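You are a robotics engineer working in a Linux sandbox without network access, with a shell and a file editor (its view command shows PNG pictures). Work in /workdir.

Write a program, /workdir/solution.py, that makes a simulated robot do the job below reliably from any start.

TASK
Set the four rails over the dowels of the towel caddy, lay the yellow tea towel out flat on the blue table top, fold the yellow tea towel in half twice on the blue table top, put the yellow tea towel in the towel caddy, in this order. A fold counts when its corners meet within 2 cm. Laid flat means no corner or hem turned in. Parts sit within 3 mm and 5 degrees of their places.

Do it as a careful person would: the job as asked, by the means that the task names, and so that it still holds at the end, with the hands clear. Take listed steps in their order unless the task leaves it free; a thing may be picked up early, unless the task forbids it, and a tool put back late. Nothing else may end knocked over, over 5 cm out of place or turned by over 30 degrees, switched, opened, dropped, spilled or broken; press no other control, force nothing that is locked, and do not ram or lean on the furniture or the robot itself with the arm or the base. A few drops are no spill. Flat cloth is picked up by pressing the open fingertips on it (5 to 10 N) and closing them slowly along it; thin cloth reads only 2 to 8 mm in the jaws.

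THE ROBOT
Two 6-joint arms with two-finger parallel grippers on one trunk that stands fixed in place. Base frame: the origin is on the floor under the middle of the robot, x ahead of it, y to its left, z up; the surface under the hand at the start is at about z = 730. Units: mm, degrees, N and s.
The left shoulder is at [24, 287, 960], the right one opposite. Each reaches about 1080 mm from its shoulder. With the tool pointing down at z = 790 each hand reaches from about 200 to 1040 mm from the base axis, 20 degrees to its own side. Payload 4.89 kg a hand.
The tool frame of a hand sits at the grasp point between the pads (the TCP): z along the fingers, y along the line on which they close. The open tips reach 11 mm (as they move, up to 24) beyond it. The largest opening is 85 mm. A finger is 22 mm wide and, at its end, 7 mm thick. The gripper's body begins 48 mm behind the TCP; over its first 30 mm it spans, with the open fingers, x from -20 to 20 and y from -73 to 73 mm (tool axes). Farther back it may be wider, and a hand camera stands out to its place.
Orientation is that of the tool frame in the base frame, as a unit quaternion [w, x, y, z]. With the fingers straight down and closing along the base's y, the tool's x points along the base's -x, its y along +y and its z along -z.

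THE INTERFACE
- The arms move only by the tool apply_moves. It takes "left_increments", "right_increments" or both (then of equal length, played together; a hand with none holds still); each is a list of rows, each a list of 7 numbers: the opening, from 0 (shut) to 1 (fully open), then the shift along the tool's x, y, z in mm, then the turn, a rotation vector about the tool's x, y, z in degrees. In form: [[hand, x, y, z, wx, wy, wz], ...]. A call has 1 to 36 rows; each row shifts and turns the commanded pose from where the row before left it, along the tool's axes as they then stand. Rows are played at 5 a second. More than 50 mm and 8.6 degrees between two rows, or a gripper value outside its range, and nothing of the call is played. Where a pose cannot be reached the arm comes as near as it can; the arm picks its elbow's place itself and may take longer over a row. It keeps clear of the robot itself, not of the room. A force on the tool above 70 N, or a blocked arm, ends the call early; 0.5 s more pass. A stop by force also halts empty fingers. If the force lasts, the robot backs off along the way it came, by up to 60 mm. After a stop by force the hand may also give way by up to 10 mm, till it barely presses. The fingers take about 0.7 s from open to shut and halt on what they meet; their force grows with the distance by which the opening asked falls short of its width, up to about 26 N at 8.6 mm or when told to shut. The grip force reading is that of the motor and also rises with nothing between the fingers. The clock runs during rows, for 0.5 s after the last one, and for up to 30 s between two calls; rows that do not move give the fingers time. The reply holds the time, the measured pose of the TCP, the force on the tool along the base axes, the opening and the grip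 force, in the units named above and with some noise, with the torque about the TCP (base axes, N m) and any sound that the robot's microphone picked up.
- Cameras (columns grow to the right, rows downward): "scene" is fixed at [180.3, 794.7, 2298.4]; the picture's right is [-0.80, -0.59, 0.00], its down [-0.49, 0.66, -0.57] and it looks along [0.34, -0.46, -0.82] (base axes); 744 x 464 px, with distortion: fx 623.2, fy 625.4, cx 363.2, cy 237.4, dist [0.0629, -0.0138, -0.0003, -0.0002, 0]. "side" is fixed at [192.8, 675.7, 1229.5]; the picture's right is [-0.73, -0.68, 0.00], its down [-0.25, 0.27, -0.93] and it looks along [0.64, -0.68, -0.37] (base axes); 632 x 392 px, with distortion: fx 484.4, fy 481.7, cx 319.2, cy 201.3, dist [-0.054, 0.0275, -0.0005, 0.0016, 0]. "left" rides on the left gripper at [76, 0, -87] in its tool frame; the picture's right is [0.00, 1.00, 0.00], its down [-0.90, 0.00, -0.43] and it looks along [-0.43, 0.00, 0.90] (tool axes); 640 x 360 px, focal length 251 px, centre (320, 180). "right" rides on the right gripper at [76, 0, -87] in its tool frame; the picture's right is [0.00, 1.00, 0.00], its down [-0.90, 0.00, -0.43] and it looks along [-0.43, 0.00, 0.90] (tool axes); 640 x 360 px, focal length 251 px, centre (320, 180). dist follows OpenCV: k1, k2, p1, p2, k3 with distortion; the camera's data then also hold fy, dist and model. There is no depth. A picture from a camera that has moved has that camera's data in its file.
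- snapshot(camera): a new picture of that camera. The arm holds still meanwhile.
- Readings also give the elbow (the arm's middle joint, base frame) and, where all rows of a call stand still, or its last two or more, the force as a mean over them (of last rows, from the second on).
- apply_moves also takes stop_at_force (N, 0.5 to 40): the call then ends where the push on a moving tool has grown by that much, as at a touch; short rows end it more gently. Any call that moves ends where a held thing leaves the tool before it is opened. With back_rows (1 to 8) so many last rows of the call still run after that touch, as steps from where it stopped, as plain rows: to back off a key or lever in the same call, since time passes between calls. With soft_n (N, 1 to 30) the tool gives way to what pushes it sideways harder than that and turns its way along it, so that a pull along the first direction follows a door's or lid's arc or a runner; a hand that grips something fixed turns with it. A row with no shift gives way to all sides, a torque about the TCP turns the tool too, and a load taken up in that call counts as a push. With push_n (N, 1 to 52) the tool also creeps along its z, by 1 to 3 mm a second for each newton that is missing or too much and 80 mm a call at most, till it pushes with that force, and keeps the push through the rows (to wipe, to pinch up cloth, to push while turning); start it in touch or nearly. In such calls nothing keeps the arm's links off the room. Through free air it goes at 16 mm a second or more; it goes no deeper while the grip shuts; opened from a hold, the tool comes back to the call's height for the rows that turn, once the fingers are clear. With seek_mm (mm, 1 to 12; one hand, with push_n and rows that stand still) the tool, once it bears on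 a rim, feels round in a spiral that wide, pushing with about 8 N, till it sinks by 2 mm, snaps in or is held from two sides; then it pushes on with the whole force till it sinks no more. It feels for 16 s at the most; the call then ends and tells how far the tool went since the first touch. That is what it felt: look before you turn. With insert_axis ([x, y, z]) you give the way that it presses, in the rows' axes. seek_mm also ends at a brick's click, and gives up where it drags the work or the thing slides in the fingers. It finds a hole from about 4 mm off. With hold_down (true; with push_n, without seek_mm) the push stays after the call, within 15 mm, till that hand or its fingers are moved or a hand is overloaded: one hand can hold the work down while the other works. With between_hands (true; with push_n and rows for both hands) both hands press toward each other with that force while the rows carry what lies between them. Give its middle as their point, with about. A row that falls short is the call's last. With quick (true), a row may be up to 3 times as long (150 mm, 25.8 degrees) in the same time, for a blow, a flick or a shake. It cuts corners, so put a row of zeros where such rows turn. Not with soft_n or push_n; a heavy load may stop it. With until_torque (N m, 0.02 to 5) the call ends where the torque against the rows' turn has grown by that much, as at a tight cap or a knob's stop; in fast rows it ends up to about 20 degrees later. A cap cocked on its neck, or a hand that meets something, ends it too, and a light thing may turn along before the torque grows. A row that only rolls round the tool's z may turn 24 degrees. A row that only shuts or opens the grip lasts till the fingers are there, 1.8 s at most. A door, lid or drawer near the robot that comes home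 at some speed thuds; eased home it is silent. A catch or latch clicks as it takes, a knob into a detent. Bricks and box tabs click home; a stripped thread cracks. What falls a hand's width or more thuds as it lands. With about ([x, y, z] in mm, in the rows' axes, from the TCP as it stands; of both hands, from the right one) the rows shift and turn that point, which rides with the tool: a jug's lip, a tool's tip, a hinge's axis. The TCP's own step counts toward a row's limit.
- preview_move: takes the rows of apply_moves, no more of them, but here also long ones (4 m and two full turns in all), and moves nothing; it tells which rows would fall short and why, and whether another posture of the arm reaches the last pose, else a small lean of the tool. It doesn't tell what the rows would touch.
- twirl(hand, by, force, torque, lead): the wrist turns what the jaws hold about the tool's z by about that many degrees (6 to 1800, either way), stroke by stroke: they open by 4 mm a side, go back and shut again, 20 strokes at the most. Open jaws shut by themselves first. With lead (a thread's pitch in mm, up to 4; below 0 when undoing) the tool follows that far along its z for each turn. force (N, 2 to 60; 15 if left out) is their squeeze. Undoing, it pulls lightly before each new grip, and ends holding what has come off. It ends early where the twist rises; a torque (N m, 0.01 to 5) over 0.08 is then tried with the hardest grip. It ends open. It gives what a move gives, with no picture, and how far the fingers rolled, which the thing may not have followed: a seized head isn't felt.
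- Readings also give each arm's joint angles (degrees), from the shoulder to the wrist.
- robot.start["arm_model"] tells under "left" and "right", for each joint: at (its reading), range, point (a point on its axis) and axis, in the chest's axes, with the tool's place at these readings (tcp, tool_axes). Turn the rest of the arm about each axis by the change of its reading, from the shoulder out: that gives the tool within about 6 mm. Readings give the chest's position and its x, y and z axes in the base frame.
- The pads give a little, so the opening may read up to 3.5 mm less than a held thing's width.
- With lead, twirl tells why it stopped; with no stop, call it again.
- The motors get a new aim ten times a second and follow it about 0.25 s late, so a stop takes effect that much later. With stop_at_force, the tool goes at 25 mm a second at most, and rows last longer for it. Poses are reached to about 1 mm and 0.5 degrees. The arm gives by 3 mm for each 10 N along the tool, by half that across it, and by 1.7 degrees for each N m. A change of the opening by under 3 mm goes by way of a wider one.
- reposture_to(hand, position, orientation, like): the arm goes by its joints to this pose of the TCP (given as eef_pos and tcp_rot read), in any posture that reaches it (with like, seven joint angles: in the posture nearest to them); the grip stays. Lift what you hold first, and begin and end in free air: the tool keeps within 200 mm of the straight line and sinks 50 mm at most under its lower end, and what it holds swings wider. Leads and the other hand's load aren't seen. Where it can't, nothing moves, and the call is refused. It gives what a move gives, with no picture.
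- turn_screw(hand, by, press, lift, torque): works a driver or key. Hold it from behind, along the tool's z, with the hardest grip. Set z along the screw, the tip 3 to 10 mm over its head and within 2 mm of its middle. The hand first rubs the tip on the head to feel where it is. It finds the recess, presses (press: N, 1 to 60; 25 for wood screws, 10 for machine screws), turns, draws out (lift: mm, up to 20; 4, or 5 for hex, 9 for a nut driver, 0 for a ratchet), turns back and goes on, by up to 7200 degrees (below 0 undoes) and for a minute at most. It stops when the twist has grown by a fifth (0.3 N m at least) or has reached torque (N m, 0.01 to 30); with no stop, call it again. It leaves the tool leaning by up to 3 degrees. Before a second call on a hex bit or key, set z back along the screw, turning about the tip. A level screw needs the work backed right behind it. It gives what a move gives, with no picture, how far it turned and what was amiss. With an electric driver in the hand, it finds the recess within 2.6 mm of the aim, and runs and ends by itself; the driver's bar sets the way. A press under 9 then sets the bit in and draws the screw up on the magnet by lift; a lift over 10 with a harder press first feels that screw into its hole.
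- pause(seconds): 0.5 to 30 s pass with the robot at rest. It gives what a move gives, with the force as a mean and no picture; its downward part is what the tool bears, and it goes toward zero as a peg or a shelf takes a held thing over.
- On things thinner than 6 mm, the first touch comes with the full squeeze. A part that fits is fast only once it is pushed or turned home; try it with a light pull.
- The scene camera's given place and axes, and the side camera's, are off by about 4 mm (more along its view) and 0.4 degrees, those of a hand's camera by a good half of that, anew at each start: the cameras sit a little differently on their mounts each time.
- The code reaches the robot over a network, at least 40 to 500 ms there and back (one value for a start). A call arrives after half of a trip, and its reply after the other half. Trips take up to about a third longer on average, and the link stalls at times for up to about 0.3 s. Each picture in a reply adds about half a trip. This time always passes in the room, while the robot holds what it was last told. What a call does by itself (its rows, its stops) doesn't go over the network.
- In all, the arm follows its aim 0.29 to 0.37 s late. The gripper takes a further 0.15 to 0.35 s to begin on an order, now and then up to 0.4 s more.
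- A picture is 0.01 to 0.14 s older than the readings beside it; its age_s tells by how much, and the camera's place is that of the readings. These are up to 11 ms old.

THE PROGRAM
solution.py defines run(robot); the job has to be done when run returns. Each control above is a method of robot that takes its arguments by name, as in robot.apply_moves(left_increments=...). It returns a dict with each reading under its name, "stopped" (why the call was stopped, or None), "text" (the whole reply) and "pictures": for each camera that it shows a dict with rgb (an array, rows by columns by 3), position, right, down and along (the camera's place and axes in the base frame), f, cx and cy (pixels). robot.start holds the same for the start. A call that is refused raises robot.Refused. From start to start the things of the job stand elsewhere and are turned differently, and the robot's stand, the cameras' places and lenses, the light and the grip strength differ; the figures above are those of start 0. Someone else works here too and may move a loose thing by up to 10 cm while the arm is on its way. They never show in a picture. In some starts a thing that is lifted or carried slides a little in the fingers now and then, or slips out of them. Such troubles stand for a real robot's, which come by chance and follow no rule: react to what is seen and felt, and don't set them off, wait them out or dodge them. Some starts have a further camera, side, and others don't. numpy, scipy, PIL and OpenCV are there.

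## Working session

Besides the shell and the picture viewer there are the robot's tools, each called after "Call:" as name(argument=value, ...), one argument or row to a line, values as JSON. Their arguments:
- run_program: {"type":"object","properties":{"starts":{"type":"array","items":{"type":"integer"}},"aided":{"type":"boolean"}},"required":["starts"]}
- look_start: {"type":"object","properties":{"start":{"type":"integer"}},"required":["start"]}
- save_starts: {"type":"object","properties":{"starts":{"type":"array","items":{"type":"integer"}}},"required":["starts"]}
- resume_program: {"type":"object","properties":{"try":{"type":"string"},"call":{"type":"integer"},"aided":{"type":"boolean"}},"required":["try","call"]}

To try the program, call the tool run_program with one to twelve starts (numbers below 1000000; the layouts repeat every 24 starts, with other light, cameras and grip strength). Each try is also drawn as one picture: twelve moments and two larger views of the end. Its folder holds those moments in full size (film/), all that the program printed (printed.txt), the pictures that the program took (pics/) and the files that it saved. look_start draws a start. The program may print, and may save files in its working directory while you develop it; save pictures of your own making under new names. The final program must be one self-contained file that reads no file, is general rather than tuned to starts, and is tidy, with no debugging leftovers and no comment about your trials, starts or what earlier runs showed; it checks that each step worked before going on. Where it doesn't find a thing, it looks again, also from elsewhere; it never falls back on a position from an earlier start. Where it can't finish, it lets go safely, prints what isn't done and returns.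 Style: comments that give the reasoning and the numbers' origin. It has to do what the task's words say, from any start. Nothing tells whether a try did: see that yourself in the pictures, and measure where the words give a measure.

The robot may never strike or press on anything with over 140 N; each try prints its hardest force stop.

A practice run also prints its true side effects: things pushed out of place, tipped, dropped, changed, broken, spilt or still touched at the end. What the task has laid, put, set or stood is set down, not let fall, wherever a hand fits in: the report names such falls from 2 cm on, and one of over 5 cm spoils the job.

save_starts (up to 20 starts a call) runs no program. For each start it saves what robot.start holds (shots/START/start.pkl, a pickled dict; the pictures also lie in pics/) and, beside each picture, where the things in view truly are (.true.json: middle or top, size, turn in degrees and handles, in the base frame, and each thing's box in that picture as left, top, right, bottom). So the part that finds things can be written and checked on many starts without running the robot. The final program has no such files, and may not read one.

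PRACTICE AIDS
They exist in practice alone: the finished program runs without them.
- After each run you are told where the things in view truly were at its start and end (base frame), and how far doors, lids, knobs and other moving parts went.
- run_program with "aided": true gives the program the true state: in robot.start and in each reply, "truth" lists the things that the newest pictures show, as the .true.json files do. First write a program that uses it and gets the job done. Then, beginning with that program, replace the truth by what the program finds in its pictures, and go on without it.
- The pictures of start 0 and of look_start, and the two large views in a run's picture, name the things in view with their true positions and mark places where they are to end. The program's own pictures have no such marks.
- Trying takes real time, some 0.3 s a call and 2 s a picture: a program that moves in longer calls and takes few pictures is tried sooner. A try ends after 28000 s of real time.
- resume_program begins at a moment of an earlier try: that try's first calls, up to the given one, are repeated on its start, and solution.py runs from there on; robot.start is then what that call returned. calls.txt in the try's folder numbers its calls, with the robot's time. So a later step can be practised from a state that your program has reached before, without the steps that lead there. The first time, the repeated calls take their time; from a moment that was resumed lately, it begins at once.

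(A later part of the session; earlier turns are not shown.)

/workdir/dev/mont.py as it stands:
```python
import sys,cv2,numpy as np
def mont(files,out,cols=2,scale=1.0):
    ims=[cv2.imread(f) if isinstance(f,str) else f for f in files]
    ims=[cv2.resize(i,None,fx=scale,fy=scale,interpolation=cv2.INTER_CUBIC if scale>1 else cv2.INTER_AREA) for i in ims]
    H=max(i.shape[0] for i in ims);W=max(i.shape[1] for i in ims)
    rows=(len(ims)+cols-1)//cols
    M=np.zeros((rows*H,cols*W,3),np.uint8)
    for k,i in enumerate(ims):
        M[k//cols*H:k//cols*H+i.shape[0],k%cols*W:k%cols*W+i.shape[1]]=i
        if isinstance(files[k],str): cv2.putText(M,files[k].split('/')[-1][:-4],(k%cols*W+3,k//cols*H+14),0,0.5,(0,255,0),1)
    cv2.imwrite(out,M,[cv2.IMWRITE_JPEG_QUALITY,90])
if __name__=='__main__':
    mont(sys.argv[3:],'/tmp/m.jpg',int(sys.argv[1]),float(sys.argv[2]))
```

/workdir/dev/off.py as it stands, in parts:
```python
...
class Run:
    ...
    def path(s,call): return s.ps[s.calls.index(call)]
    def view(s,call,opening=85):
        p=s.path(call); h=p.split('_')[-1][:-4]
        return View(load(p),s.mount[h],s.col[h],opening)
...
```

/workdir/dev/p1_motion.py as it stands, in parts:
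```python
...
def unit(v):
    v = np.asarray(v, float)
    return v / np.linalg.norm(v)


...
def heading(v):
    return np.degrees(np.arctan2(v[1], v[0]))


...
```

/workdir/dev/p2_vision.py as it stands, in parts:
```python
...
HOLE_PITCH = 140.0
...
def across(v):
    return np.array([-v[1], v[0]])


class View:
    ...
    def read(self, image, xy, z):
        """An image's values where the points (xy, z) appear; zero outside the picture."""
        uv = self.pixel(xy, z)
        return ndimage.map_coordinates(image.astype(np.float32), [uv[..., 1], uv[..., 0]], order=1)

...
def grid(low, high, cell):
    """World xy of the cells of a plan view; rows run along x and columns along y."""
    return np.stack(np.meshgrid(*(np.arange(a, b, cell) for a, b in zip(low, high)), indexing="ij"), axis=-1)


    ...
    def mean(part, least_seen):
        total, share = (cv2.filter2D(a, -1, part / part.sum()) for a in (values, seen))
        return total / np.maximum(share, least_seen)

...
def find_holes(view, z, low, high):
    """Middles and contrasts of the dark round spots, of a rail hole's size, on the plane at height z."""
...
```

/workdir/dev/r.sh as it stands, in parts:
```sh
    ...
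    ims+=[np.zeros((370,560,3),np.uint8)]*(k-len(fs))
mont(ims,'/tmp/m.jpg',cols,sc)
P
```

```bash
cd /workdir; cat > /tmp/v.py <<'E'
exec(open('dev/off.py').read())
r=Run('runs/058_start81')
def dbg(view,z,low,high):
    holes=find_holes(view,z,low,high)
    for (i,(a,first)),(j,(b,second)) in itertools.combinations(enumerate(holes),2):
        error=abs(np.linalg.norm(b-a)-HOLE_PITCH)
        if error>9: continue
        along=unit(b-a); top=(a+b)/2+grid([-56,-4],[57,5],4.0)@np.array([along,across(along)])
        rims=np.array([p+7.5*s*along for p in (a,b) for s in (-1,1)])
        reddish=np.mean(view.read(view.redness,top,z)>0.22)
        if reddish<0.6: continue
        L,Y=np.median(view.read(view.light,top,z)),np.median(view.read(view.yellowness,top,z)); even=np.std(view.read(view.light,top,z))
        if Y>0.55: continue
        print('   z',z,((a+b)/2).round(),round(heading(along)),'pitch %.1f pits %.2f %.2f red %.2f L %.2f Y %.2f even %.2f rim %.2f score %.3f'%(np.linalg.norm(b-a),first,second,reddish,L,Y,even,view.read(view.redness,rims,z).min(),min(first,second)*(1-error/8)/(1+5*even)))
ims=[]
for c in (103,105,107,127,129,143,145,147,175,177,179,181):
    if c not in r.calls: continue
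    v=r.view(c); print(c,v.position.round())
    for z in (770,782): dbg(v,z,(560,-420),(980,50))
    im=cv2.imread(r.path(c)); cv2.putText(im,str(c),(5,25),0,0.8,(0,0,255),2); ims.append(im)
mont(ims,'/tmp/m.jpg',3,1.0)
E
python3 /tmp/v.py
```

```text
103 [ 684. -126. 1230.]
   z 770 [772. -79.] 0 pitch 144.3 pits 0.19 0.09 red 1.00 L -0.42 Y 0.36 even 0.10 rim 0.43 score 0.028
   z 770 [ 778. -321.] -2 pitch 140.1 pits 0.19 0.17 red 1.00 L -0.88 Y 0.30 even 0.05 rim 0.41 score 0.132
   z 770 [ 926. -120.] 85 pitch 142.4 pits 0.04 0.06 red 0.91 L -0.52 Y 0.42 even 0.23 rim 0.20 score 0.014
   z 782 [769. -80.] 0 pitch 140.5 pits 0.20 0.09 red 1.00 L -0.42 Y 0.36 even 0.11 rim 0.43 score 0.055
   z 782 [ 775. -316.] -2 pitch 136.5 pits 0.19 0.16 red 1.00 L -0.88 Y 0.30 even 0.05 rim 0.41 score 0.073
   z 782 [ 924. -124.] -42 pitch 131.6 pits 0.08 0.06 red 0.86 L -0.34 Y 0.39 even 0.25 rim 0.41 score -0.001
   z 782 [ 920. -120.] 85 pitch 138.8 pits 0.04 0.06 red 0.90 L -0.54 Y 0.42 even 0.23 rim 0.20 score 0.016
105 [ 709.  -83. 1042.]
   z 770 [ 707. -153.] -84 pitch 145.9 pits 0.32 0.19 red 1.00 L 0.08 Y 0.50 even 0.09 rim 0.39 score 0.034
   z 770 [773. -80.] 0 pitch 146.8 pits 0.32 0.09 red 1.00 L -0.60 Y 0.34 even 0.24 rim 0.40 score 0.006
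   z 770 [ 778. -321.] -2 pitch 140.0 pits 0.30 0.28 red 1.00 L -0.82 Y 0.35 even 0.05 rim 0.45 score 0.229
   z 770 [ 776. -231.] 5 pitch 133.6 pits 0.06 0.12 red 0.80 L -0.53 Y 0.48 even 0.19 rim 0.04 score 0.006
   z 770 [ 785. -231.] -4 pitch 140.1 pits 0.19 0.04 red 0.82 L -0.48 Y 0.49 even 0.26 rim 0.10 score 0.019
   z 770 [ 909. -115.] -29 pitch 144.0 pits 0.09 0.04 red 0.76 L -0.52 Y 0.51 even 0.30 rim 0.26 score 0.009
   z 770 [ 914. -193.] 36 pitch 145.0 pits 0.04 0.04 red 0.77 L -0.60 Y 0.26 even 0.36 rim 0.05 score 0.006
   z 782 [ 704. -155.] -87 pitch 148.9 pits 0.32 0.06 red 1.00 L 0.07 Y 0.50 even 0.09 rim 0.04 score -0.005
   z 782 [ 708. -150.] -84 pitch 139.5 pits 0.32 0.19 red 1.00 L 0.07 Y 0.50 even 0.09 rim 0.39 score 0.124
   z 782 [770. -81.] 0 pitch 140.4 pits 0.32 0.09 red 1.00 L -0.60 Y 0.34 even 0.25 rim 0.40 score 0.040
   z 782 [ 775. -311.] -2 pitch 133.8 pits 0.30 0.27 red 1.00 L -0.82 Y 0.35 even 0.05 rim 0.45 score 0.051
   z 782 [ 782. -224.] -4 pitch 133.9 pits 0.19 0.04 red 0.82 L -0.49 Y 0.49 even 0.26 rim 0.10 score 0.004
   z 782 [ 902. -197.] 26 pitch 148.9 pits 0.06 0.05 red 0.84 L -0.61 Y 0.20 even 0.39 rim 0.05 score -0.002
   z 782 [ 899. -183.] 30 pitch 144.6 pits 0.12 0.05 red 0.77 L -0.52 Y 0.50 even 0.29 rim 0.36 score 0.008
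   z 782 [ 902. -192.] 22 pitch 142.9 pits 0.12 0.05 red 0.83 L -0.49 Y 0.28 even 0.38 rim 0.25 score 0.012
   z 782 [ 901. -114.] -29 pitch 138.2 pits 0.09 0.05 red 0.79 L -0.51 Y 0.48 even 0.31 rim 0.27 score 0.014
   z 782 [ 906. -115.] -28 pitch 148.1 pits 0.09 0.08 red 0.76 L -0.50 Y 0.48 even 0.30 rim 0.37 score -0.001
   z 782 [ 905. -188.] 36 pitch 139.5 pits 0.04 0.05 red 0.79 L -0.59 Y 0.25 even 0.37 rim 0.05 score 0.013
   z 782 [ 909. -197.] 28 pitch 135.8 pits 0.04 0.05 red 0.74 L -0.63 Y 0.19 even 0.42 rim 0.08 score 0.006
   z 782 [ 910. -190.] 33 pitch 145.2 pits 0.04 0.08 red 0.80 L -0.56 Y 0.20 even 0.39 rim 0.06 score 0.005
   z 782 [962. -99.] -84 pitch 132.1 pits 0.05 0.05 red 0.78 L -0.03 Y 0.19 even 0.42 rim 0.24 score 0.000
107 [ 714. -320. 1043.]
   z 770 [772. -69.] 0 pitch 146.6 pits 0.36 0.26 red 1.00 L -0.57 Y 0.44 even 0.06 rim 0.49 score 0.036
   z 770 [ 778. -320.] -2 pitch 140.2 pits 0.44 0.22 red 1.00 L -0.62 Y 0.31 even 0.22 rim 0.37 score 0.103
   z 782 [770. -80.] 0 pitch 140.1 pits 0.35 0.26 red 1.00 L -0.57 Y 0.44 even 0.06 rim 0.49 score 0.196
   z 782 [ 775. -320.] -2 pitch 134.1 pits 0.43 0.22 red 1.00 L -0.62 Y 0.31 even 0.22 rim 0.37 score 0.027
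127 [ 685. -124. 1232.]
   z 770 [ 643. -124.] 89 pitch 132.3 pits 0.07 0.05 red 1.00 L 0.22 Y 0.45 even 0.06 rim 0.36 score 0.002
   z 770 [774. -79.] 0 pitch 144.5 pits 0.20 0.09 red 1.00 L -0.41 Y 0.35 even 0.10 rim 0.44 score 0.027
   z 770 [ 913. -138.] -63 pitch 134.2 pits 0.05 0.12 red 1.00 L -0.61 Y 0.49 even 0.30 rim 0.43 score 0.005
   z 770 [ 945. -126.] 90 pitch 144.0 pits 0.12 0.13 red 1.00 L -0.96 Y 0.33 even 0.05 rim 0.40 score 0.049
   z 782 [ 691. -159.] -71 pitch 148.6 pits 0.05 0.05 red 1.00 L 0.18 Y 0.49 even 0.06 rim 0.34 score -0.003
   z 782 [772. -81.] 0 pitch 140.7 pits 0.20 0.09 red 1.00 L -0.41 Y 0.35 even 0.11 rim 0.44 score 0.056
   z 782 [ 907. -116.] -29 pitch 147.1 pits 0.09 0.06 red 0.92 L -0.64 Y 0.47 even 0.31 rim 0.25 score 0.002
   z 782 [ 896. -152.] -76 pitch 148.7 pits 0.05 0.08 red 1.00 L -0.36 Y 0.55 even 0.18 rim 0.45 score -0.002
   z 782 [942. -90.] -65 pitch 136.7 pits 0.06 0.06 red 0.72 L -0.96 Y 0.28 even 0.16 rim 0.26 score 0.018
   z 782 [ 938. -126.] 90 pitch 140.3 pits 0.12 0.13 red 1.00 L -0.96 Y 0.33 even 0.05 rim 0.40 score 0.093
129 [ 710.  -82. 1042.]
   z 770 [ 709. -153.] -84 pitch 145.5 pits 0.31 0.17 red 1.00 L 0.09 Y 0.51 even 0.09 rim 0.39 score 0.037
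   z 770 [775. -80.] 0 pitch 146.6 pits 0.31 0.09 red 1.00 L -0.59 Y 0.34 even 0.24 rim 0.40 score 0.007
   z 770 [ 776. -230.] 5 pitch 133.8 pits 0.05 0.10 red 0.80 L -0.51 Y 0.48 even 0.17 rim 0.05 score 0.006
   z 770 [ 787. -230.] -4 pitch 141.3 pits 0.17 0.05 red 0.82 L -0.48 Y 0.48 even 0.24 rim 0.10 score 0.018
   z 770 [ 903. -195.] 33 pitch 148.4 pits 0.05 0.05 red 1.00 L -0.92 Y 0.41 even 0.31 rim 0.06 score -0.001
   z 770 [ 904. -190.] 30 pitch 141.0 pits 0.10 0.05 red 1.00 L -0.89 Y 0.43 even 0.32 rim 0.25 score 0.015
   z 770 [ 907. -117.] -33 pitch 138.2 pits 0.09 0.05 red 1.00 L -0.94 Y 0.42 even 0.22 rim 0.23 score 0.017
   z 770 [ 911. -195.] 37 pitch 134.5 pits 0.05 0.05 red 0.98 L -0.95 Y 0.38 even 0.29 rim 0.06 score 0.006
   z 770 [938. -90.] -67 pitch 140.5 pits 0.07 0.05 red 0.97 L -1.09 Y 0.37 even 0.30 rim 0.22 score 0.017
   z 770 [958. -86.] -84 pitch 138.4 pits 0.09 0.05 red 0.69 L -0.47 Y 0.19 even 0.32 rim 0.22 score 0.014
   z 782 [ 706. -155.] -87 pitch 148.4 pits 0.31 0.05 red 1.00 L 0.08 Y 0.50 even 0.09 rim 0.04 score -0.002
   z 782 [ 709. -150.] -84 pitch 139.1 pits 0.31 0.17 red 1.00 L 0.09 Y 0.51 even 0.09 rim 0.38 score 0.105
   z 782 [772. -80.] 0 pitch 140.2 pits 0.31 0.09 red 1.00 L -0.60 Y 0.34 even 0.25 rim 0.40 score 0.039
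   z 782 [ 784. -224.] -4 pitch 134.9 pits 0.17 0.05 red 0.80 L -0.49 Y 0.47 even 0.24 rim 0.09 score 0.008
   z 782 [ 895. -190.] 33 pitch 142.5 pits 0.05 0.04 red 1.00 L -0.89 Y 0.41 even 0.30 rim 0.05 score 0.012
   z 782 [ 901. -197.] 26 pitch 147.7 pits 0.05 0.05 red 0.89 L -0.71 Y 0.36 even 0.30 rim 0.06 score 0.001
   z 782 [ 896. -185.] 30 pitch 135.3 pits 0.10 0.04 red 1.00 L -0.84 Y 0.43 even 0.32 rim 0.24 score 0.007
   z 782 [ 899. -183.] 30 pitch 142.8 pits 0.10 0.04 red 1.00 L -0.82 Y 0.40 even 0.33 rim 0.32 score 0.010
   z 782 [ 902. -192.] 23 pitch 141.5 pits 0.10 0.05 red 0.92 L -0.78 Y 0.37 even 0.34 rim 0.24 score 0.014
   z 782 [ 898. -115.] -32 pitch 132.4 pits 0.09 0.04 red 1.00 L -0.94 Y 0.41 even 0.23 rim 0.23 score 0.001
   z 782 [ 902. -114.] -30 pitch 135.9 pits 0.09 0.04 red 0.97 L -0.92 Y 0.41 even 0.27 rim 0.25 score 0.008
   z 782 [ 907. -115.] -29 pitch 146.4 pits 0.09 0.07 red 0.94 L -0.90 Y 0.40 even 0.29 rim 0.32 score 0.005
   z 782 [ 906. -188.] 37 pitch 136.7 pits 0.05 0.04 red 0.97 L -0.92 Y 0.37 even 0.31 rim 0.06 score 0.009
   z 782 [ 909. -197.] 29 pitch 133.3 pits 0.05 0.05 red 0.76 L -0.73 Y 0.32 even 0.33 rim 0.08 score 0.003
   z 782 [ 911. -189.] 33 pitch 143.3 pits 0.05 0.07 red 0.92 L -0.82 Y 0.36 even 0.32 rim 0.07 score 0.011
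   z 782 [928. -89.] -67 pitch 134.0 pits 0.07 0.04 red 0.94 L -1.07 Y 0.37 even 0.32 rim 0.22 score 0.004
   z 782 [931. -87.] -64 pitch 133.1 pits 0.07 0.04 red 0.86 L -0.98 Y 0.36 even 0.38 rim 0.28 score 0.002
   z 782 [937. -89.] -61 pitch 140.7 pits 0.07 0.07 red 0.83 L -0.97 Y 0.35 even 0.40 rim 0.32 score 0.020
   z 782 [947. -85.] -84 pitch 131.9 pits 0.10 0.04 red 0.66 L -0.47 Y 0.19 even 0.32 rim 0.22 score -0.000
143 [ 685. -125. 1230.]
   z 770 [ 751. -304.] 37 pitch 140.8 pits 0.21 0.20 red 1.00 L -0.82 Y 0.32 even 0.07 rim 0.41 score 0.131
   z 770 [774. -79.] 1 pitch 144.1 pits 0.20 0.10 red 1.00 L -0.46 Y 0.36 even 0.10 rim 0.43 score 0.032
   z 770 [ 913. -138.] -63 pitch 134.2 pits 0.05 0.16 red 1.00 L -0.71 Y 0.48 even 0.30 rim 0.41 score 0.005
   z 770 [ 944. -126.] 90 pitch 144.0 pits 0.16 0.11 red 1.00 L -1.02 Y 0.32 even 0.05 rim 0.42 score 0.044
   z 782 [ 750. -299.] 37 pitch 137.2 pits 0.21 0.20 red 1.00 L -0.82 Y 0.32 even 0.07 rim 0.41 score 0.093
   z 782 [771. -80.] 1 pitch 140.4 pits 0.20 0.10 red 1.00 L -0.46 Y 0.36 even 0.11 rim 0.43 score 0.062
   z 782 [ 871. -227.] 25 pitch 146.6 pits 0.20 0.16 red 0.90 L -0.39 Y 0.50 even 0.26 rim 0.34 score 0.012
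   z 782 [ 906. -199.] 25 pitch 147.0 pits 0.09 0.05 red 0.93 L -0.56 Y 0.51 even 0.37 rim 0.24 score 0.002
   z 782 [ 906. -115.] -29 pitch 147.6 pits 0.10 0.07 red 0.92 L -0.71 Y 0.46 even 0.31 rim 0.28 score 0.001
   z 782 [941. -90.] -65 pitch 136.5 pits 0.07 0.07 red 0.72 L -1.01 Y 0.27 even 0.16 rim 0.28 score 0.020
   z 782 [ 937. -126.] 90 pitch 140.3 pits 0.16 0.11 red 1.00 L -1.02 Y 0.33 even 0.06 rim 0.42 score 0.085
145 [ 710.  -83. 1041.]
   z 770 [ 752. -307.] 35 pitch 140.7 pits 0.29 0.26 red 1.00 L -0.84 Y 0.34 even 0.06 rim 0.44 score 0.180
   z 770 [ 709. -153.] -84 pitch 145.6 pits 0.32 0.18 red 1.00 L 0.15 Y 0.50 even 0.09 rim 0.39 score 0.037
   z 770 [775. -81.] 0 pitch 146.7 pits 0.32 0.08 red 1.00 L -0.54 Y 0.34 even 0.24 rim 0.41 score 0.006
   z 770 [ 776. -231.] 4 pitch 133.3 pits 0.06 0.11 red 0.82 L -0.80 Y 0.37 even 0.39 rim 0.07 score 0.003
   z 770 [ 783. -236.] 0 pitch 146.5 pits 0.06 0.04 red 0.67 L -1.09 Y 0.32 even 0.33 rim 0.08 score 0.003
   z 770 [ 786. -231.] -4 pitch 140.1 pits 0.18 0.04 red 0.99 L -0.85 Y 0.41 even 0.45 rim 0.09 score 0.013
   z 770 [ 789. -236.] 0 pitch 133.4 pits 0.06 0.04 red 0.69 L -1.09 Y 0.32 even 0.31 rim 0.08 score 0.003
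   z 770 [ 910. -116.] -30 pitch 141.4 pits 0.08 0.05 red 1.00 L -0.85 Y 0.41 even 0.24 rim 0.23 score 0.017
   z 770 [ 914. -193.] 37 pitch 143.4 pits 0.04 0.05 red 0.95 L -0.87 Y 0.38 even 0.30 rim 0.07 score 0.010
   z 770 [941. -88.] -64 pitch 139.4 pits 0.08 0.05 red 0.90 L -0.93 Y 0.35 even 0.38 rim 0.26 score 0.014
   z 782 [ 750. -297.] 35 pitch 134.5 pits 0.29 0.26 red 1.00 L -0.84 Y 0.34 even 0.06 rim 0.44 score 0.061
   z 782 [ 706. -155.] -87 pitch 148.4 pits 0.32 0.06 red 1.00 L 0.14 Y 0.50 even 0.09 rim 0.02 score -0.002
   z 782 [ 709. -150.] -84 pitch 139.1 pits 0.32 0.18 red 1.00 L 0.14 Y 0.50 even 0.09 rim 0.39 score 0.107
   z 782 [772. -81.] 0 pitch 140.2 pits 0.32 0.08 red 1.00 L -0.54 Y 0.34 even 0.25 rim 0.41 score 0.035
   z 782 [ 780. -229.] 0 pitch 140.1 pits 0.06 0.04 red 0.66 L -1.08 Y 0.32 even 0.34 rim 0.07 score 0.015
   z 782 [ 783. -224.] -4 pitch 134.1 pits 0.18 0.04 red 0.99 L -0.82 Y 0.41 even 0.45 rim 0.09 score 0.003
   z 782 [ 898. -184.] 30 pitch 143.0 pits 0.11 0.05 red 1.00 L -0.79 Y 0.39 even 0.32 rim 0.31 score 0.012
   z 782 [ 902. -192.] 23 pitch 142.2 pits 0.11 0.05 red 0.90 L -0.67 Y 0.37 even 0.33 rim 0.24 score 0.014
   z 782 [ 901. -114.] -30 pitch 135.4 pits 0.08 0.05 red 0.98 L -0.85 Y 0.41 even 0.26 rim 0.23 score 0.009
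   z 782 [ 907. -116.] -28 pitch 146.4 pits 0.08 0.07 red 0.97 L -0.83 Y 0.40 even 0.28 rim 0.30 score 0.006
   z 782 [ 905. -188.] 37 pitch 137.2 pits 0.04 0.05 red 0.97 L -0.81 Y 0.37 even 0.30 rim 0.07 score 0.010
   z 782 [ 909. -197.] 29 pitch 134.4 pits 0.04 0.05 red 0.78 L -0.67 Y 0.33 even 0.32 rim 0.08 score 0.005
   z 782 [ 910. -190.] 33 pitch 144.6 pits 0.04 0.07 red 0.92 L -0.75 Y 0.36 even 0.32 rim 0.07 score 0.007
   z 782 [931. -88.] -64 pitch 133.2 pits 0.09 0.05 red 0.90 L -0.93 Y 0.35 even 0.38 rim 0.26 score 0.003
   z 782 [937. -89.] -61 pitch 140.8 pits 0.09 0.07 red 0.82 L -0.92 Y 0.34 even 0.41 rim 0.31 score 0.020
147 [ 702. -342. 1044.]
   z 770 [ 752. -299.] 38 pitch 145.2 pits 0.34 0.21 red 1.00 L -0.54 Y 0.31 even 0.15 rim 0.37 score 0.041
   z 770 [ 904. -208.] 35 pitch 148.9 pits 0.07 0.07 red 1.00 L -0.16 Y 0.54 even 0.40 rim 0.26 score -0.002
   z 770 [ 904. -199.] 29 pitch 140.2 pits 0.08 0.07 red 1.00 L -0.22 Y 0.55 even 0.40 rim 0.27 score 0.024
   z 770 [907. -58.] 48 pitch 133.1 pits 0.06 0.05 red 1.00 L -0.73 Y 0.49 even 0.31 rim 0.24 score 0.003
   z 770 [ 930. -118.] -75 pitch 144.5 pits 0.06 0.16 red 1.00 L -0.78 Y 0.47 even 0.08 rim 0.41 score 0.017
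   z 770 [ 948. -115.] 90 pitch 146.6 pits 0.16 0.16 red 1.00 L -0.57 Y 0.40 even 0.04 rim 0.45 score 0.022
   z 782 [ 750. -300.] 38 pitch 139.0 pits 0.33 0.21 red 1.00 L -0.54 Y 0.31 even 0.15 rim 0.38 score 0.104
   z 782 [ 900. -204.] 22 pitch 148.2 pits 0.06 0.05 red 0.98 L -0.14 Y 0.51 even 0.40 rim 0.31 score -0.000
   z 782 [ 895. -206.] 29 pitch 134.3 pits 0.08 0.07 red 1.00 L -0.22 Y 0.55 even 0.39 rim 0.27 score 0.007
   z 782 [ 902. -207.] 25 pitch 146.5 pits 0.08 0.05 red 0.95 L -0.14 Y 0.50 even 0.40 rim 0.31 score 0.003
   z 782 [ 895. -214.] 35 pitch 142.5 pits 0.06 0.07 red 1.00 L -0.17 Y 0.54 even 0.40 rim 0.26 score 0.015
   z 782 [ 920. -128.] -75 pitch 138.1 pits 0.06 0.16 red 1.00 L -0.77 Y 0.47 even 0.08 rim 0.41 score 0.031
   z 782 [ 935. -119.] -60 pitch 132.1 pits 0.06 0.05 red 0.89 L -0.60 Y 0.40 even 0.31 rim 0.37 score 0.000
   z 782 [ 938. -125.] -90 pitch 140.2 pits 0.16 0.16 red 1.00 L -0.57 Y 0.40 even 0.05 rim 0.45 score 0.124
175 [ 685. -125. 1231.]
   z 770 [ 629. -138.] 87 pitch 146.8 pits 0.31 0.34 red 1.00 L -0.17 Y 0.31 even 0.07 rim 0.36 score 0.033
   z 770 [ 638. -144.] 79 pitch 138.3 pits 0.31 0.06 red 1.00 L -0.52 Y 0.38 even 0.19 rim 0.40 score 0.022
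   z 770 [ 642. -145.] 75 pitch 138.7 pits 0.31 0.05 red 1.00 L -0.64 Y 0.48 even 0.17 rim 0.37 score 0.024
   z 770 [743. -87.] -16 pitch 143.5 pits 0.15 0.09 red 1.00 L -0.36 Y 0.33 even 0.08 rim 0.40 score 0.039
   z 770 [ 736. -307.] 40 pitch 140.8 pits 0.19 0.19 red 1.00 L -0.76 Y 0.31 even 0.09 rim 0.41 score 0.121
   z 770 [ 857. -231.] 25 pitch 146.7 pits 0.19 0.09 red 0.86 L -0.29 Y 0.50 even 0.26 rim 0.37 score 0.006
   z 770 [939. -90.] -61 pitch 141.3 pits 0.07 0.04 red 1.00 L -0.90 Y 0.28 even 0.29 rim 0.33 score 0.014
   z 770 [ 926. -128.] 88 pitch 144.3 pits 0.09 0.09 red 1.00 L -0.93 Y 0.33 even 0.06 rim 0.43 score 0.030
   z 782 [ 630. -138.] 87 pitch 143.0 pits 0.31 0.34 red 1.00 L -0.17 Y 0.31 even 0.07 rim 0.36 score 0.144
   z 782 [ 639. -143.] 79 pitch 134.7 pits 0.31 0.05 red 1.00 L -0.54 Y 0.39 even 0.19 rim 0.39 score 0.009
   z 782 [ 639. -137.] 80 pitch 147.9 pits 0.31 0.07 red 1.00 L -0.45 Y 0.36 even 0.20 rim 0.42 score 0.001
   z 782 [ 643. -144.] 76 pitch 135.1 pits 0.31 0.06 red 1.00 L -0.64 Y 0.48 even 0.18 rim 0.37 score 0.011
   z 782 [742. -88.] -16 pitch 139.7 pits 0.15 0.10 red 1.00 L -0.36 Y 0.33 even 0.08 rim 0.39 score 0.066
   z 782 [ 735. -302.] 40 pitch 137.2 pits 0.19 0.19 red 1.00 L -0.76 Y 0.31 even 0.09 rim 0.41 score 0.087
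   z 782 [ 852. -228.] 25 pitch 142.7 pits 0.19 0.09 red 0.86 L -0.30 Y 0.50 even 0.27 rim 0.36 score 0.024
   z 782 [ 907. -135.] -15 pitch 131.6 pits 0.07 0.07 red 0.93 L -0.43 Y 0.39 even 0.31 rim 0.37 score -0.001
   z 782 [ 908. -143.] -21 pitch 139.3 pits 0.07 0.06 red 0.94 L -0.38 Y 0.39 even 0.32 rim 0.39 score 0.020
   z 782 [ 907. -133.] -16 pitch 131.8 pits 0.07 0.07 red 0.93 L -0.46 Y 0.39 even 0.30 rim 0.37 score -0.001
   z 782 [ 908. -142.] -22 pitch 139.8 pits 0.07 0.06 red 0.94 L -0.39 Y 0.39 even 0.31 rim 0.39 score 0.022
   z 782 [934. -91.] -59 pitch 140.7 pits 0.07 0.07 red 1.00 L -0.87 Y 0.29 even 0.29 rim 0.37 score 0.025
   z 782 [ 919. -128.] 88 pitch 140.5 pits 0.09 0.09 red 1.00 L -0.93 Y 0.33 even 0.06 rim 0.43 score 0.061
177 [ 627. -203. 1042.]
   z 770 [ 624. -137.] -88 pitch 144.3 pits 0.07 0.25 red 1.00 L -0.64 Y 0.41 even 0.22 rim 0.41 score 0.014
   z 770 [747. -81.] -16 pitch 147.0 pits 0.18 0.20 red 1.00 L -1.08 Y 0.35 even 0.05 rim 0.44 score 0.017
   z 770 [ 893. -145.] -12 pitch 140.8 pits 0.05 0.09 red 1.00 L -0.43 Y 0.50 even 0.42 rim 0.24 score 0.015
   z 782 [ 625. -139.] -88 pitch 137.9 pits 0.05 0.25 red 1.00 L -0.63 Y 0.41 even 0.22 rim 0.42 score 0.019
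   z 782 [742. -87.] -16 pitch 140.5 pits 0.18 0.20 red 1.00 L -1.08 Y 0.35 even 0.05 rim 0.44 score 0.131
   z 782 [ 864. -152.] -40 pitch 143.3 pits 0.20 0.22 red 1.00 L -0.87 Y 0.51 even 0.39 rim 0.45 score 0.040
   z 782 [ 878. -134.] -22 pitch 148.8 pits 0.20 0.08 red 1.00 L -0.85 Y 0.47 even 0.33 rim 0.24 score -0.003
   z 782 [ 882. -147.] -12 pitch 134.7 pits 0.05 0.08 red 1.00 L -0.36 Y 0.50 even 0.42 rim 0.24 score 0.006
   z 782 [ 883. -199.] 30 pitch 148.5 pits 0.05 0.08 red 1.00 L -0.64 Y 0.49 even 0.44 rim 0.24 score -0.001
179 [ 683.  -72. 1042.]
   z 770 [745. -88.] -16 pitch 146.6 pits 0.31 0.09 red 1.00 L -0.67 Y 0.33 even 0.25 rim 0.38 score 0.007
   z 770 [ 863. -209.] 4 pitch 131.5 pits 0.07 0.18 red 1.00 L -0.72 Y 0.52 even 0.31 rim 0.34 score -0.002
   z 770 [ 865. -228.] -11 pitch 137.2 pits 0.07 0.07 red 0.90 L -0.80 Y 0.50 even 0.16 rim 0.24 score 0.024
   z 770 [ 872. -156.] -40 pitch 148.5 pits 0.09 0.18 red 1.00 L -0.75 Y 0.52 even 0.29 rim 0.39 score -0.002
   z 770 [ 883. -180.] -61 pitch 134.1 pits 0.09 0.04 red 1.00 L -0.87 Y 0.48 even 0.32 rim 0.16 score 0.004
   z 770 [ 891. -181.] -55 pitch 144.9 pits 0.09 0.07 red 1.00 L -0.99 Y 0.40 even 0.29 rim 0.24 score 0.011
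   z 770 [ 931. -131.] 88 pitch 146.8 pits 0.18 0.16 red 1.00 L -0.83 Y 0.38 even 0.09 rim 0.41 score 0.016
   z 782 [ 691. -221.] -8 pitch 132.1 pits 0.35 0.04 red 0.68 L -0.46 Y 0.34 even 0.33 rim 0.07 score 0.000
   z 782 [ 703. -189.] -38 pitch 135.6 pits 0.04 0.04 red 0.99 L -0.03 Y 0.54 even 0.17 rim 0.28 score 0.010
   z 782 [ 685. -142.] -82 pitch 148.5 pits 0.31 0.18 red 1.00 L 0.05 Y 0.51 even 0.08 rim 0.38 score -0.008
   z 782 [743. -88.] -16 pitch 140.1 pits 0.31 0.09 red 1.00 L -0.67 Y 0.33 even 0.26 rim 0.38 score 0.040
   z 782 [ 719. -286.] 56 pitch 133.7 pits 0.27 0.04 red 0.94 L -1.36 Y 0.22 even 0.18 rim 0.14 score 0.005
   z 782 [ 857. -221.] -11 pitch 131.3 pits 0.07 0.06 red 0.90 L -0.80 Y 0.50 even 0.17 rim 0.24 score -0.003
   z 782 [ 864. -153.] -40 pitch 142.0 pits 0.09 0.19 red 1.00 L -0.76 Y 0.52 even 0.29 rim 0.38 score 0.028
   z 782 [ 882. -176.] -55 pitch 138.6 pits 0.09 0.06 red 1.00 L -0.96 Y 0.40 even 0.29 rim 0.24 score 0.020
   z 782 [ 905. -142.] -20 pitch 132.4 pits 0.09 0.06 red 1.00 L -0.62 Y 0.39 even 0.48 rim 0.40 score 0.001
   z 782 [ 906. -135.] -13 pitch 131.3 pits 0.09 0.07 red 1.00 L -0.65 Y 0.40 even 0.44 rim 0.41 score -0.002
   z 782 [ 920. -129.] 88 pitch 140.3 pits 0.19 0.16 red 1.00 L -0.83 Y 0.38 even 0.10 rim 0.41 score 0.103
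181 [ 687. -349. 1039.]
   z 770 [ 631. -242.] -5 pitch 131.4 pits 0.07 0.09 red 0.64 L -0.06 Y 0.36 even 0.36 rim 0.20 score -0.002
   z 770 [ 737. -301.] 41 pitch 145.7 pits 0.35 0.23 red 1.00 L -0.67 Y 0.30 even 0.16 rim 0.38 score 0.036
   z 770 [ 741. -306.] 36 pitch 145.5 pits 0.35 0.05 red 0.75 L -0.82 Y 0.27 even 0.18 rim 0.11 score 0.008
   z 770 [ 897. -154.] -10 pitch 138.0 pits 0.06 0.07 red 1.00 L -0.14 Y 0.50 even 0.39 rim 0.24 score 0.016
   z 770 [ 913. -121.] -77 pitch 143.3 pits 0.05 0.18 red 1.00 L -0.81 Y 0.48 even 0.08 rim 0.41 score 0.022
   z 770 [ 930. -108.] -59 pitch 133.3 pits 0.05 0.07 red 1.00 L -0.61 Y 0.39 even 0.44 rim 0.24 score 0.003
   z 770 [ 931. -117.] 88 pitch 146.7 pits 0.18 0.16 red 1.00 L -0.62 Y 0.40 even 0.04 rim 0.46 score 0.021
   z 782 [ 648. -179.] 81 pitch 147.7 pits 0.07 0.06 red 1.00 L -0.81 Y 0.51 even 0.14 rim 0.21 score 0.001
   z 782 [ 735. -303.] 41 pitch 139.3 pits 0.35 0.23 red 1.00 L -0.67 Y 0.30 even 0.17 rim 0.38 score 0.111
   z 782 [ 739. -308.] 36 pitch 139.0 pits 0.35 0.05 red 0.71 L -0.82 Y 0.26 even 0.18 rim 0.10 score 0.022
   z 782 [ 885. -205.] 25 pitch 148.0 pits 0.09 0.07 red 1.00 L -0.20 Y 0.51 even 0.41 rim 0.24 score -0.000
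   z 782 [ 872. -104.] 43 pitch 136.7 pits 0.06 0.15 red 1.00 L -0.52 Y 0.55 even 0.36 rim 0.34 score 0.013
   z 782 [ 887. -162.] -10 pitch 132.0 pits 0.06 0.07 red 1.00 L -0.14 Y 0.50 even 0.39 rim 0.24 score -0.000
   z 782 [ 895. -163.] -10 pitch 148.3 pits 0.06 0.07 red 1.00 L -0.14 Y 0.48 even 0.40 rim 0.44 score -0.001
   z 782 [ 896. -155.] -3 pitch 147.8 pits 0.06 0.06 red 1.00 L -0.15 Y 0.48 even 0.41 rim 0.40 score 0.000
   z 782 [ 901. -161.] -12 pitch 138.1 pits 0.05 0.07 red 1.00 L -0.20 Y 0.48 even 0.39 rim 0.45 score 0.012
   z 782 [ 902. -153.] -5 pitch 137.0 pits 0.05 0.06 red 1.00 L -0.22 Y 0.48 even 0.41 rim 0.40 score 0.009
   z 782 [ 879. -177.] -61 pitch 145.5 pits 0.09 0.08 red 1.00 L -0.39 Y 0.55 even 0.41 rim 0.12 score 0.008
   z 782 [ 906. -145.] -27 pitch 138.9 pits 0.09 0.07 red 1.00 L -0.30 Y 0.47 even 0.40 rim 0.43 score 0.019
   z 782 [ 907. -136.] -20 pitch 133.6 pits 0.09 0.06 red 1.00 L -0.22 Y 0.46 even 0.41 rim 0.39 score 0.004
   z 782 [ 903. -131.] -77 pitch 136.7 pits 0.05 0.18 red 1.00 L -0.81 Y 0.48 even 0.08 rim 0.40 score 0.022
   z 782 [ 928. -120.] -54 pitch 138.0 pits 0.05 0.07 red 1.00 L -0.57 Y 0.34 even 0.45 rim 0.41 score 0.012
   z 782 [ 920. -128.] 88 pitch 140.2 pits 0.18 0.15 red 1.00 L -0.62 Y 0.40 even 0.05 rim 0.46 score 0.121
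```

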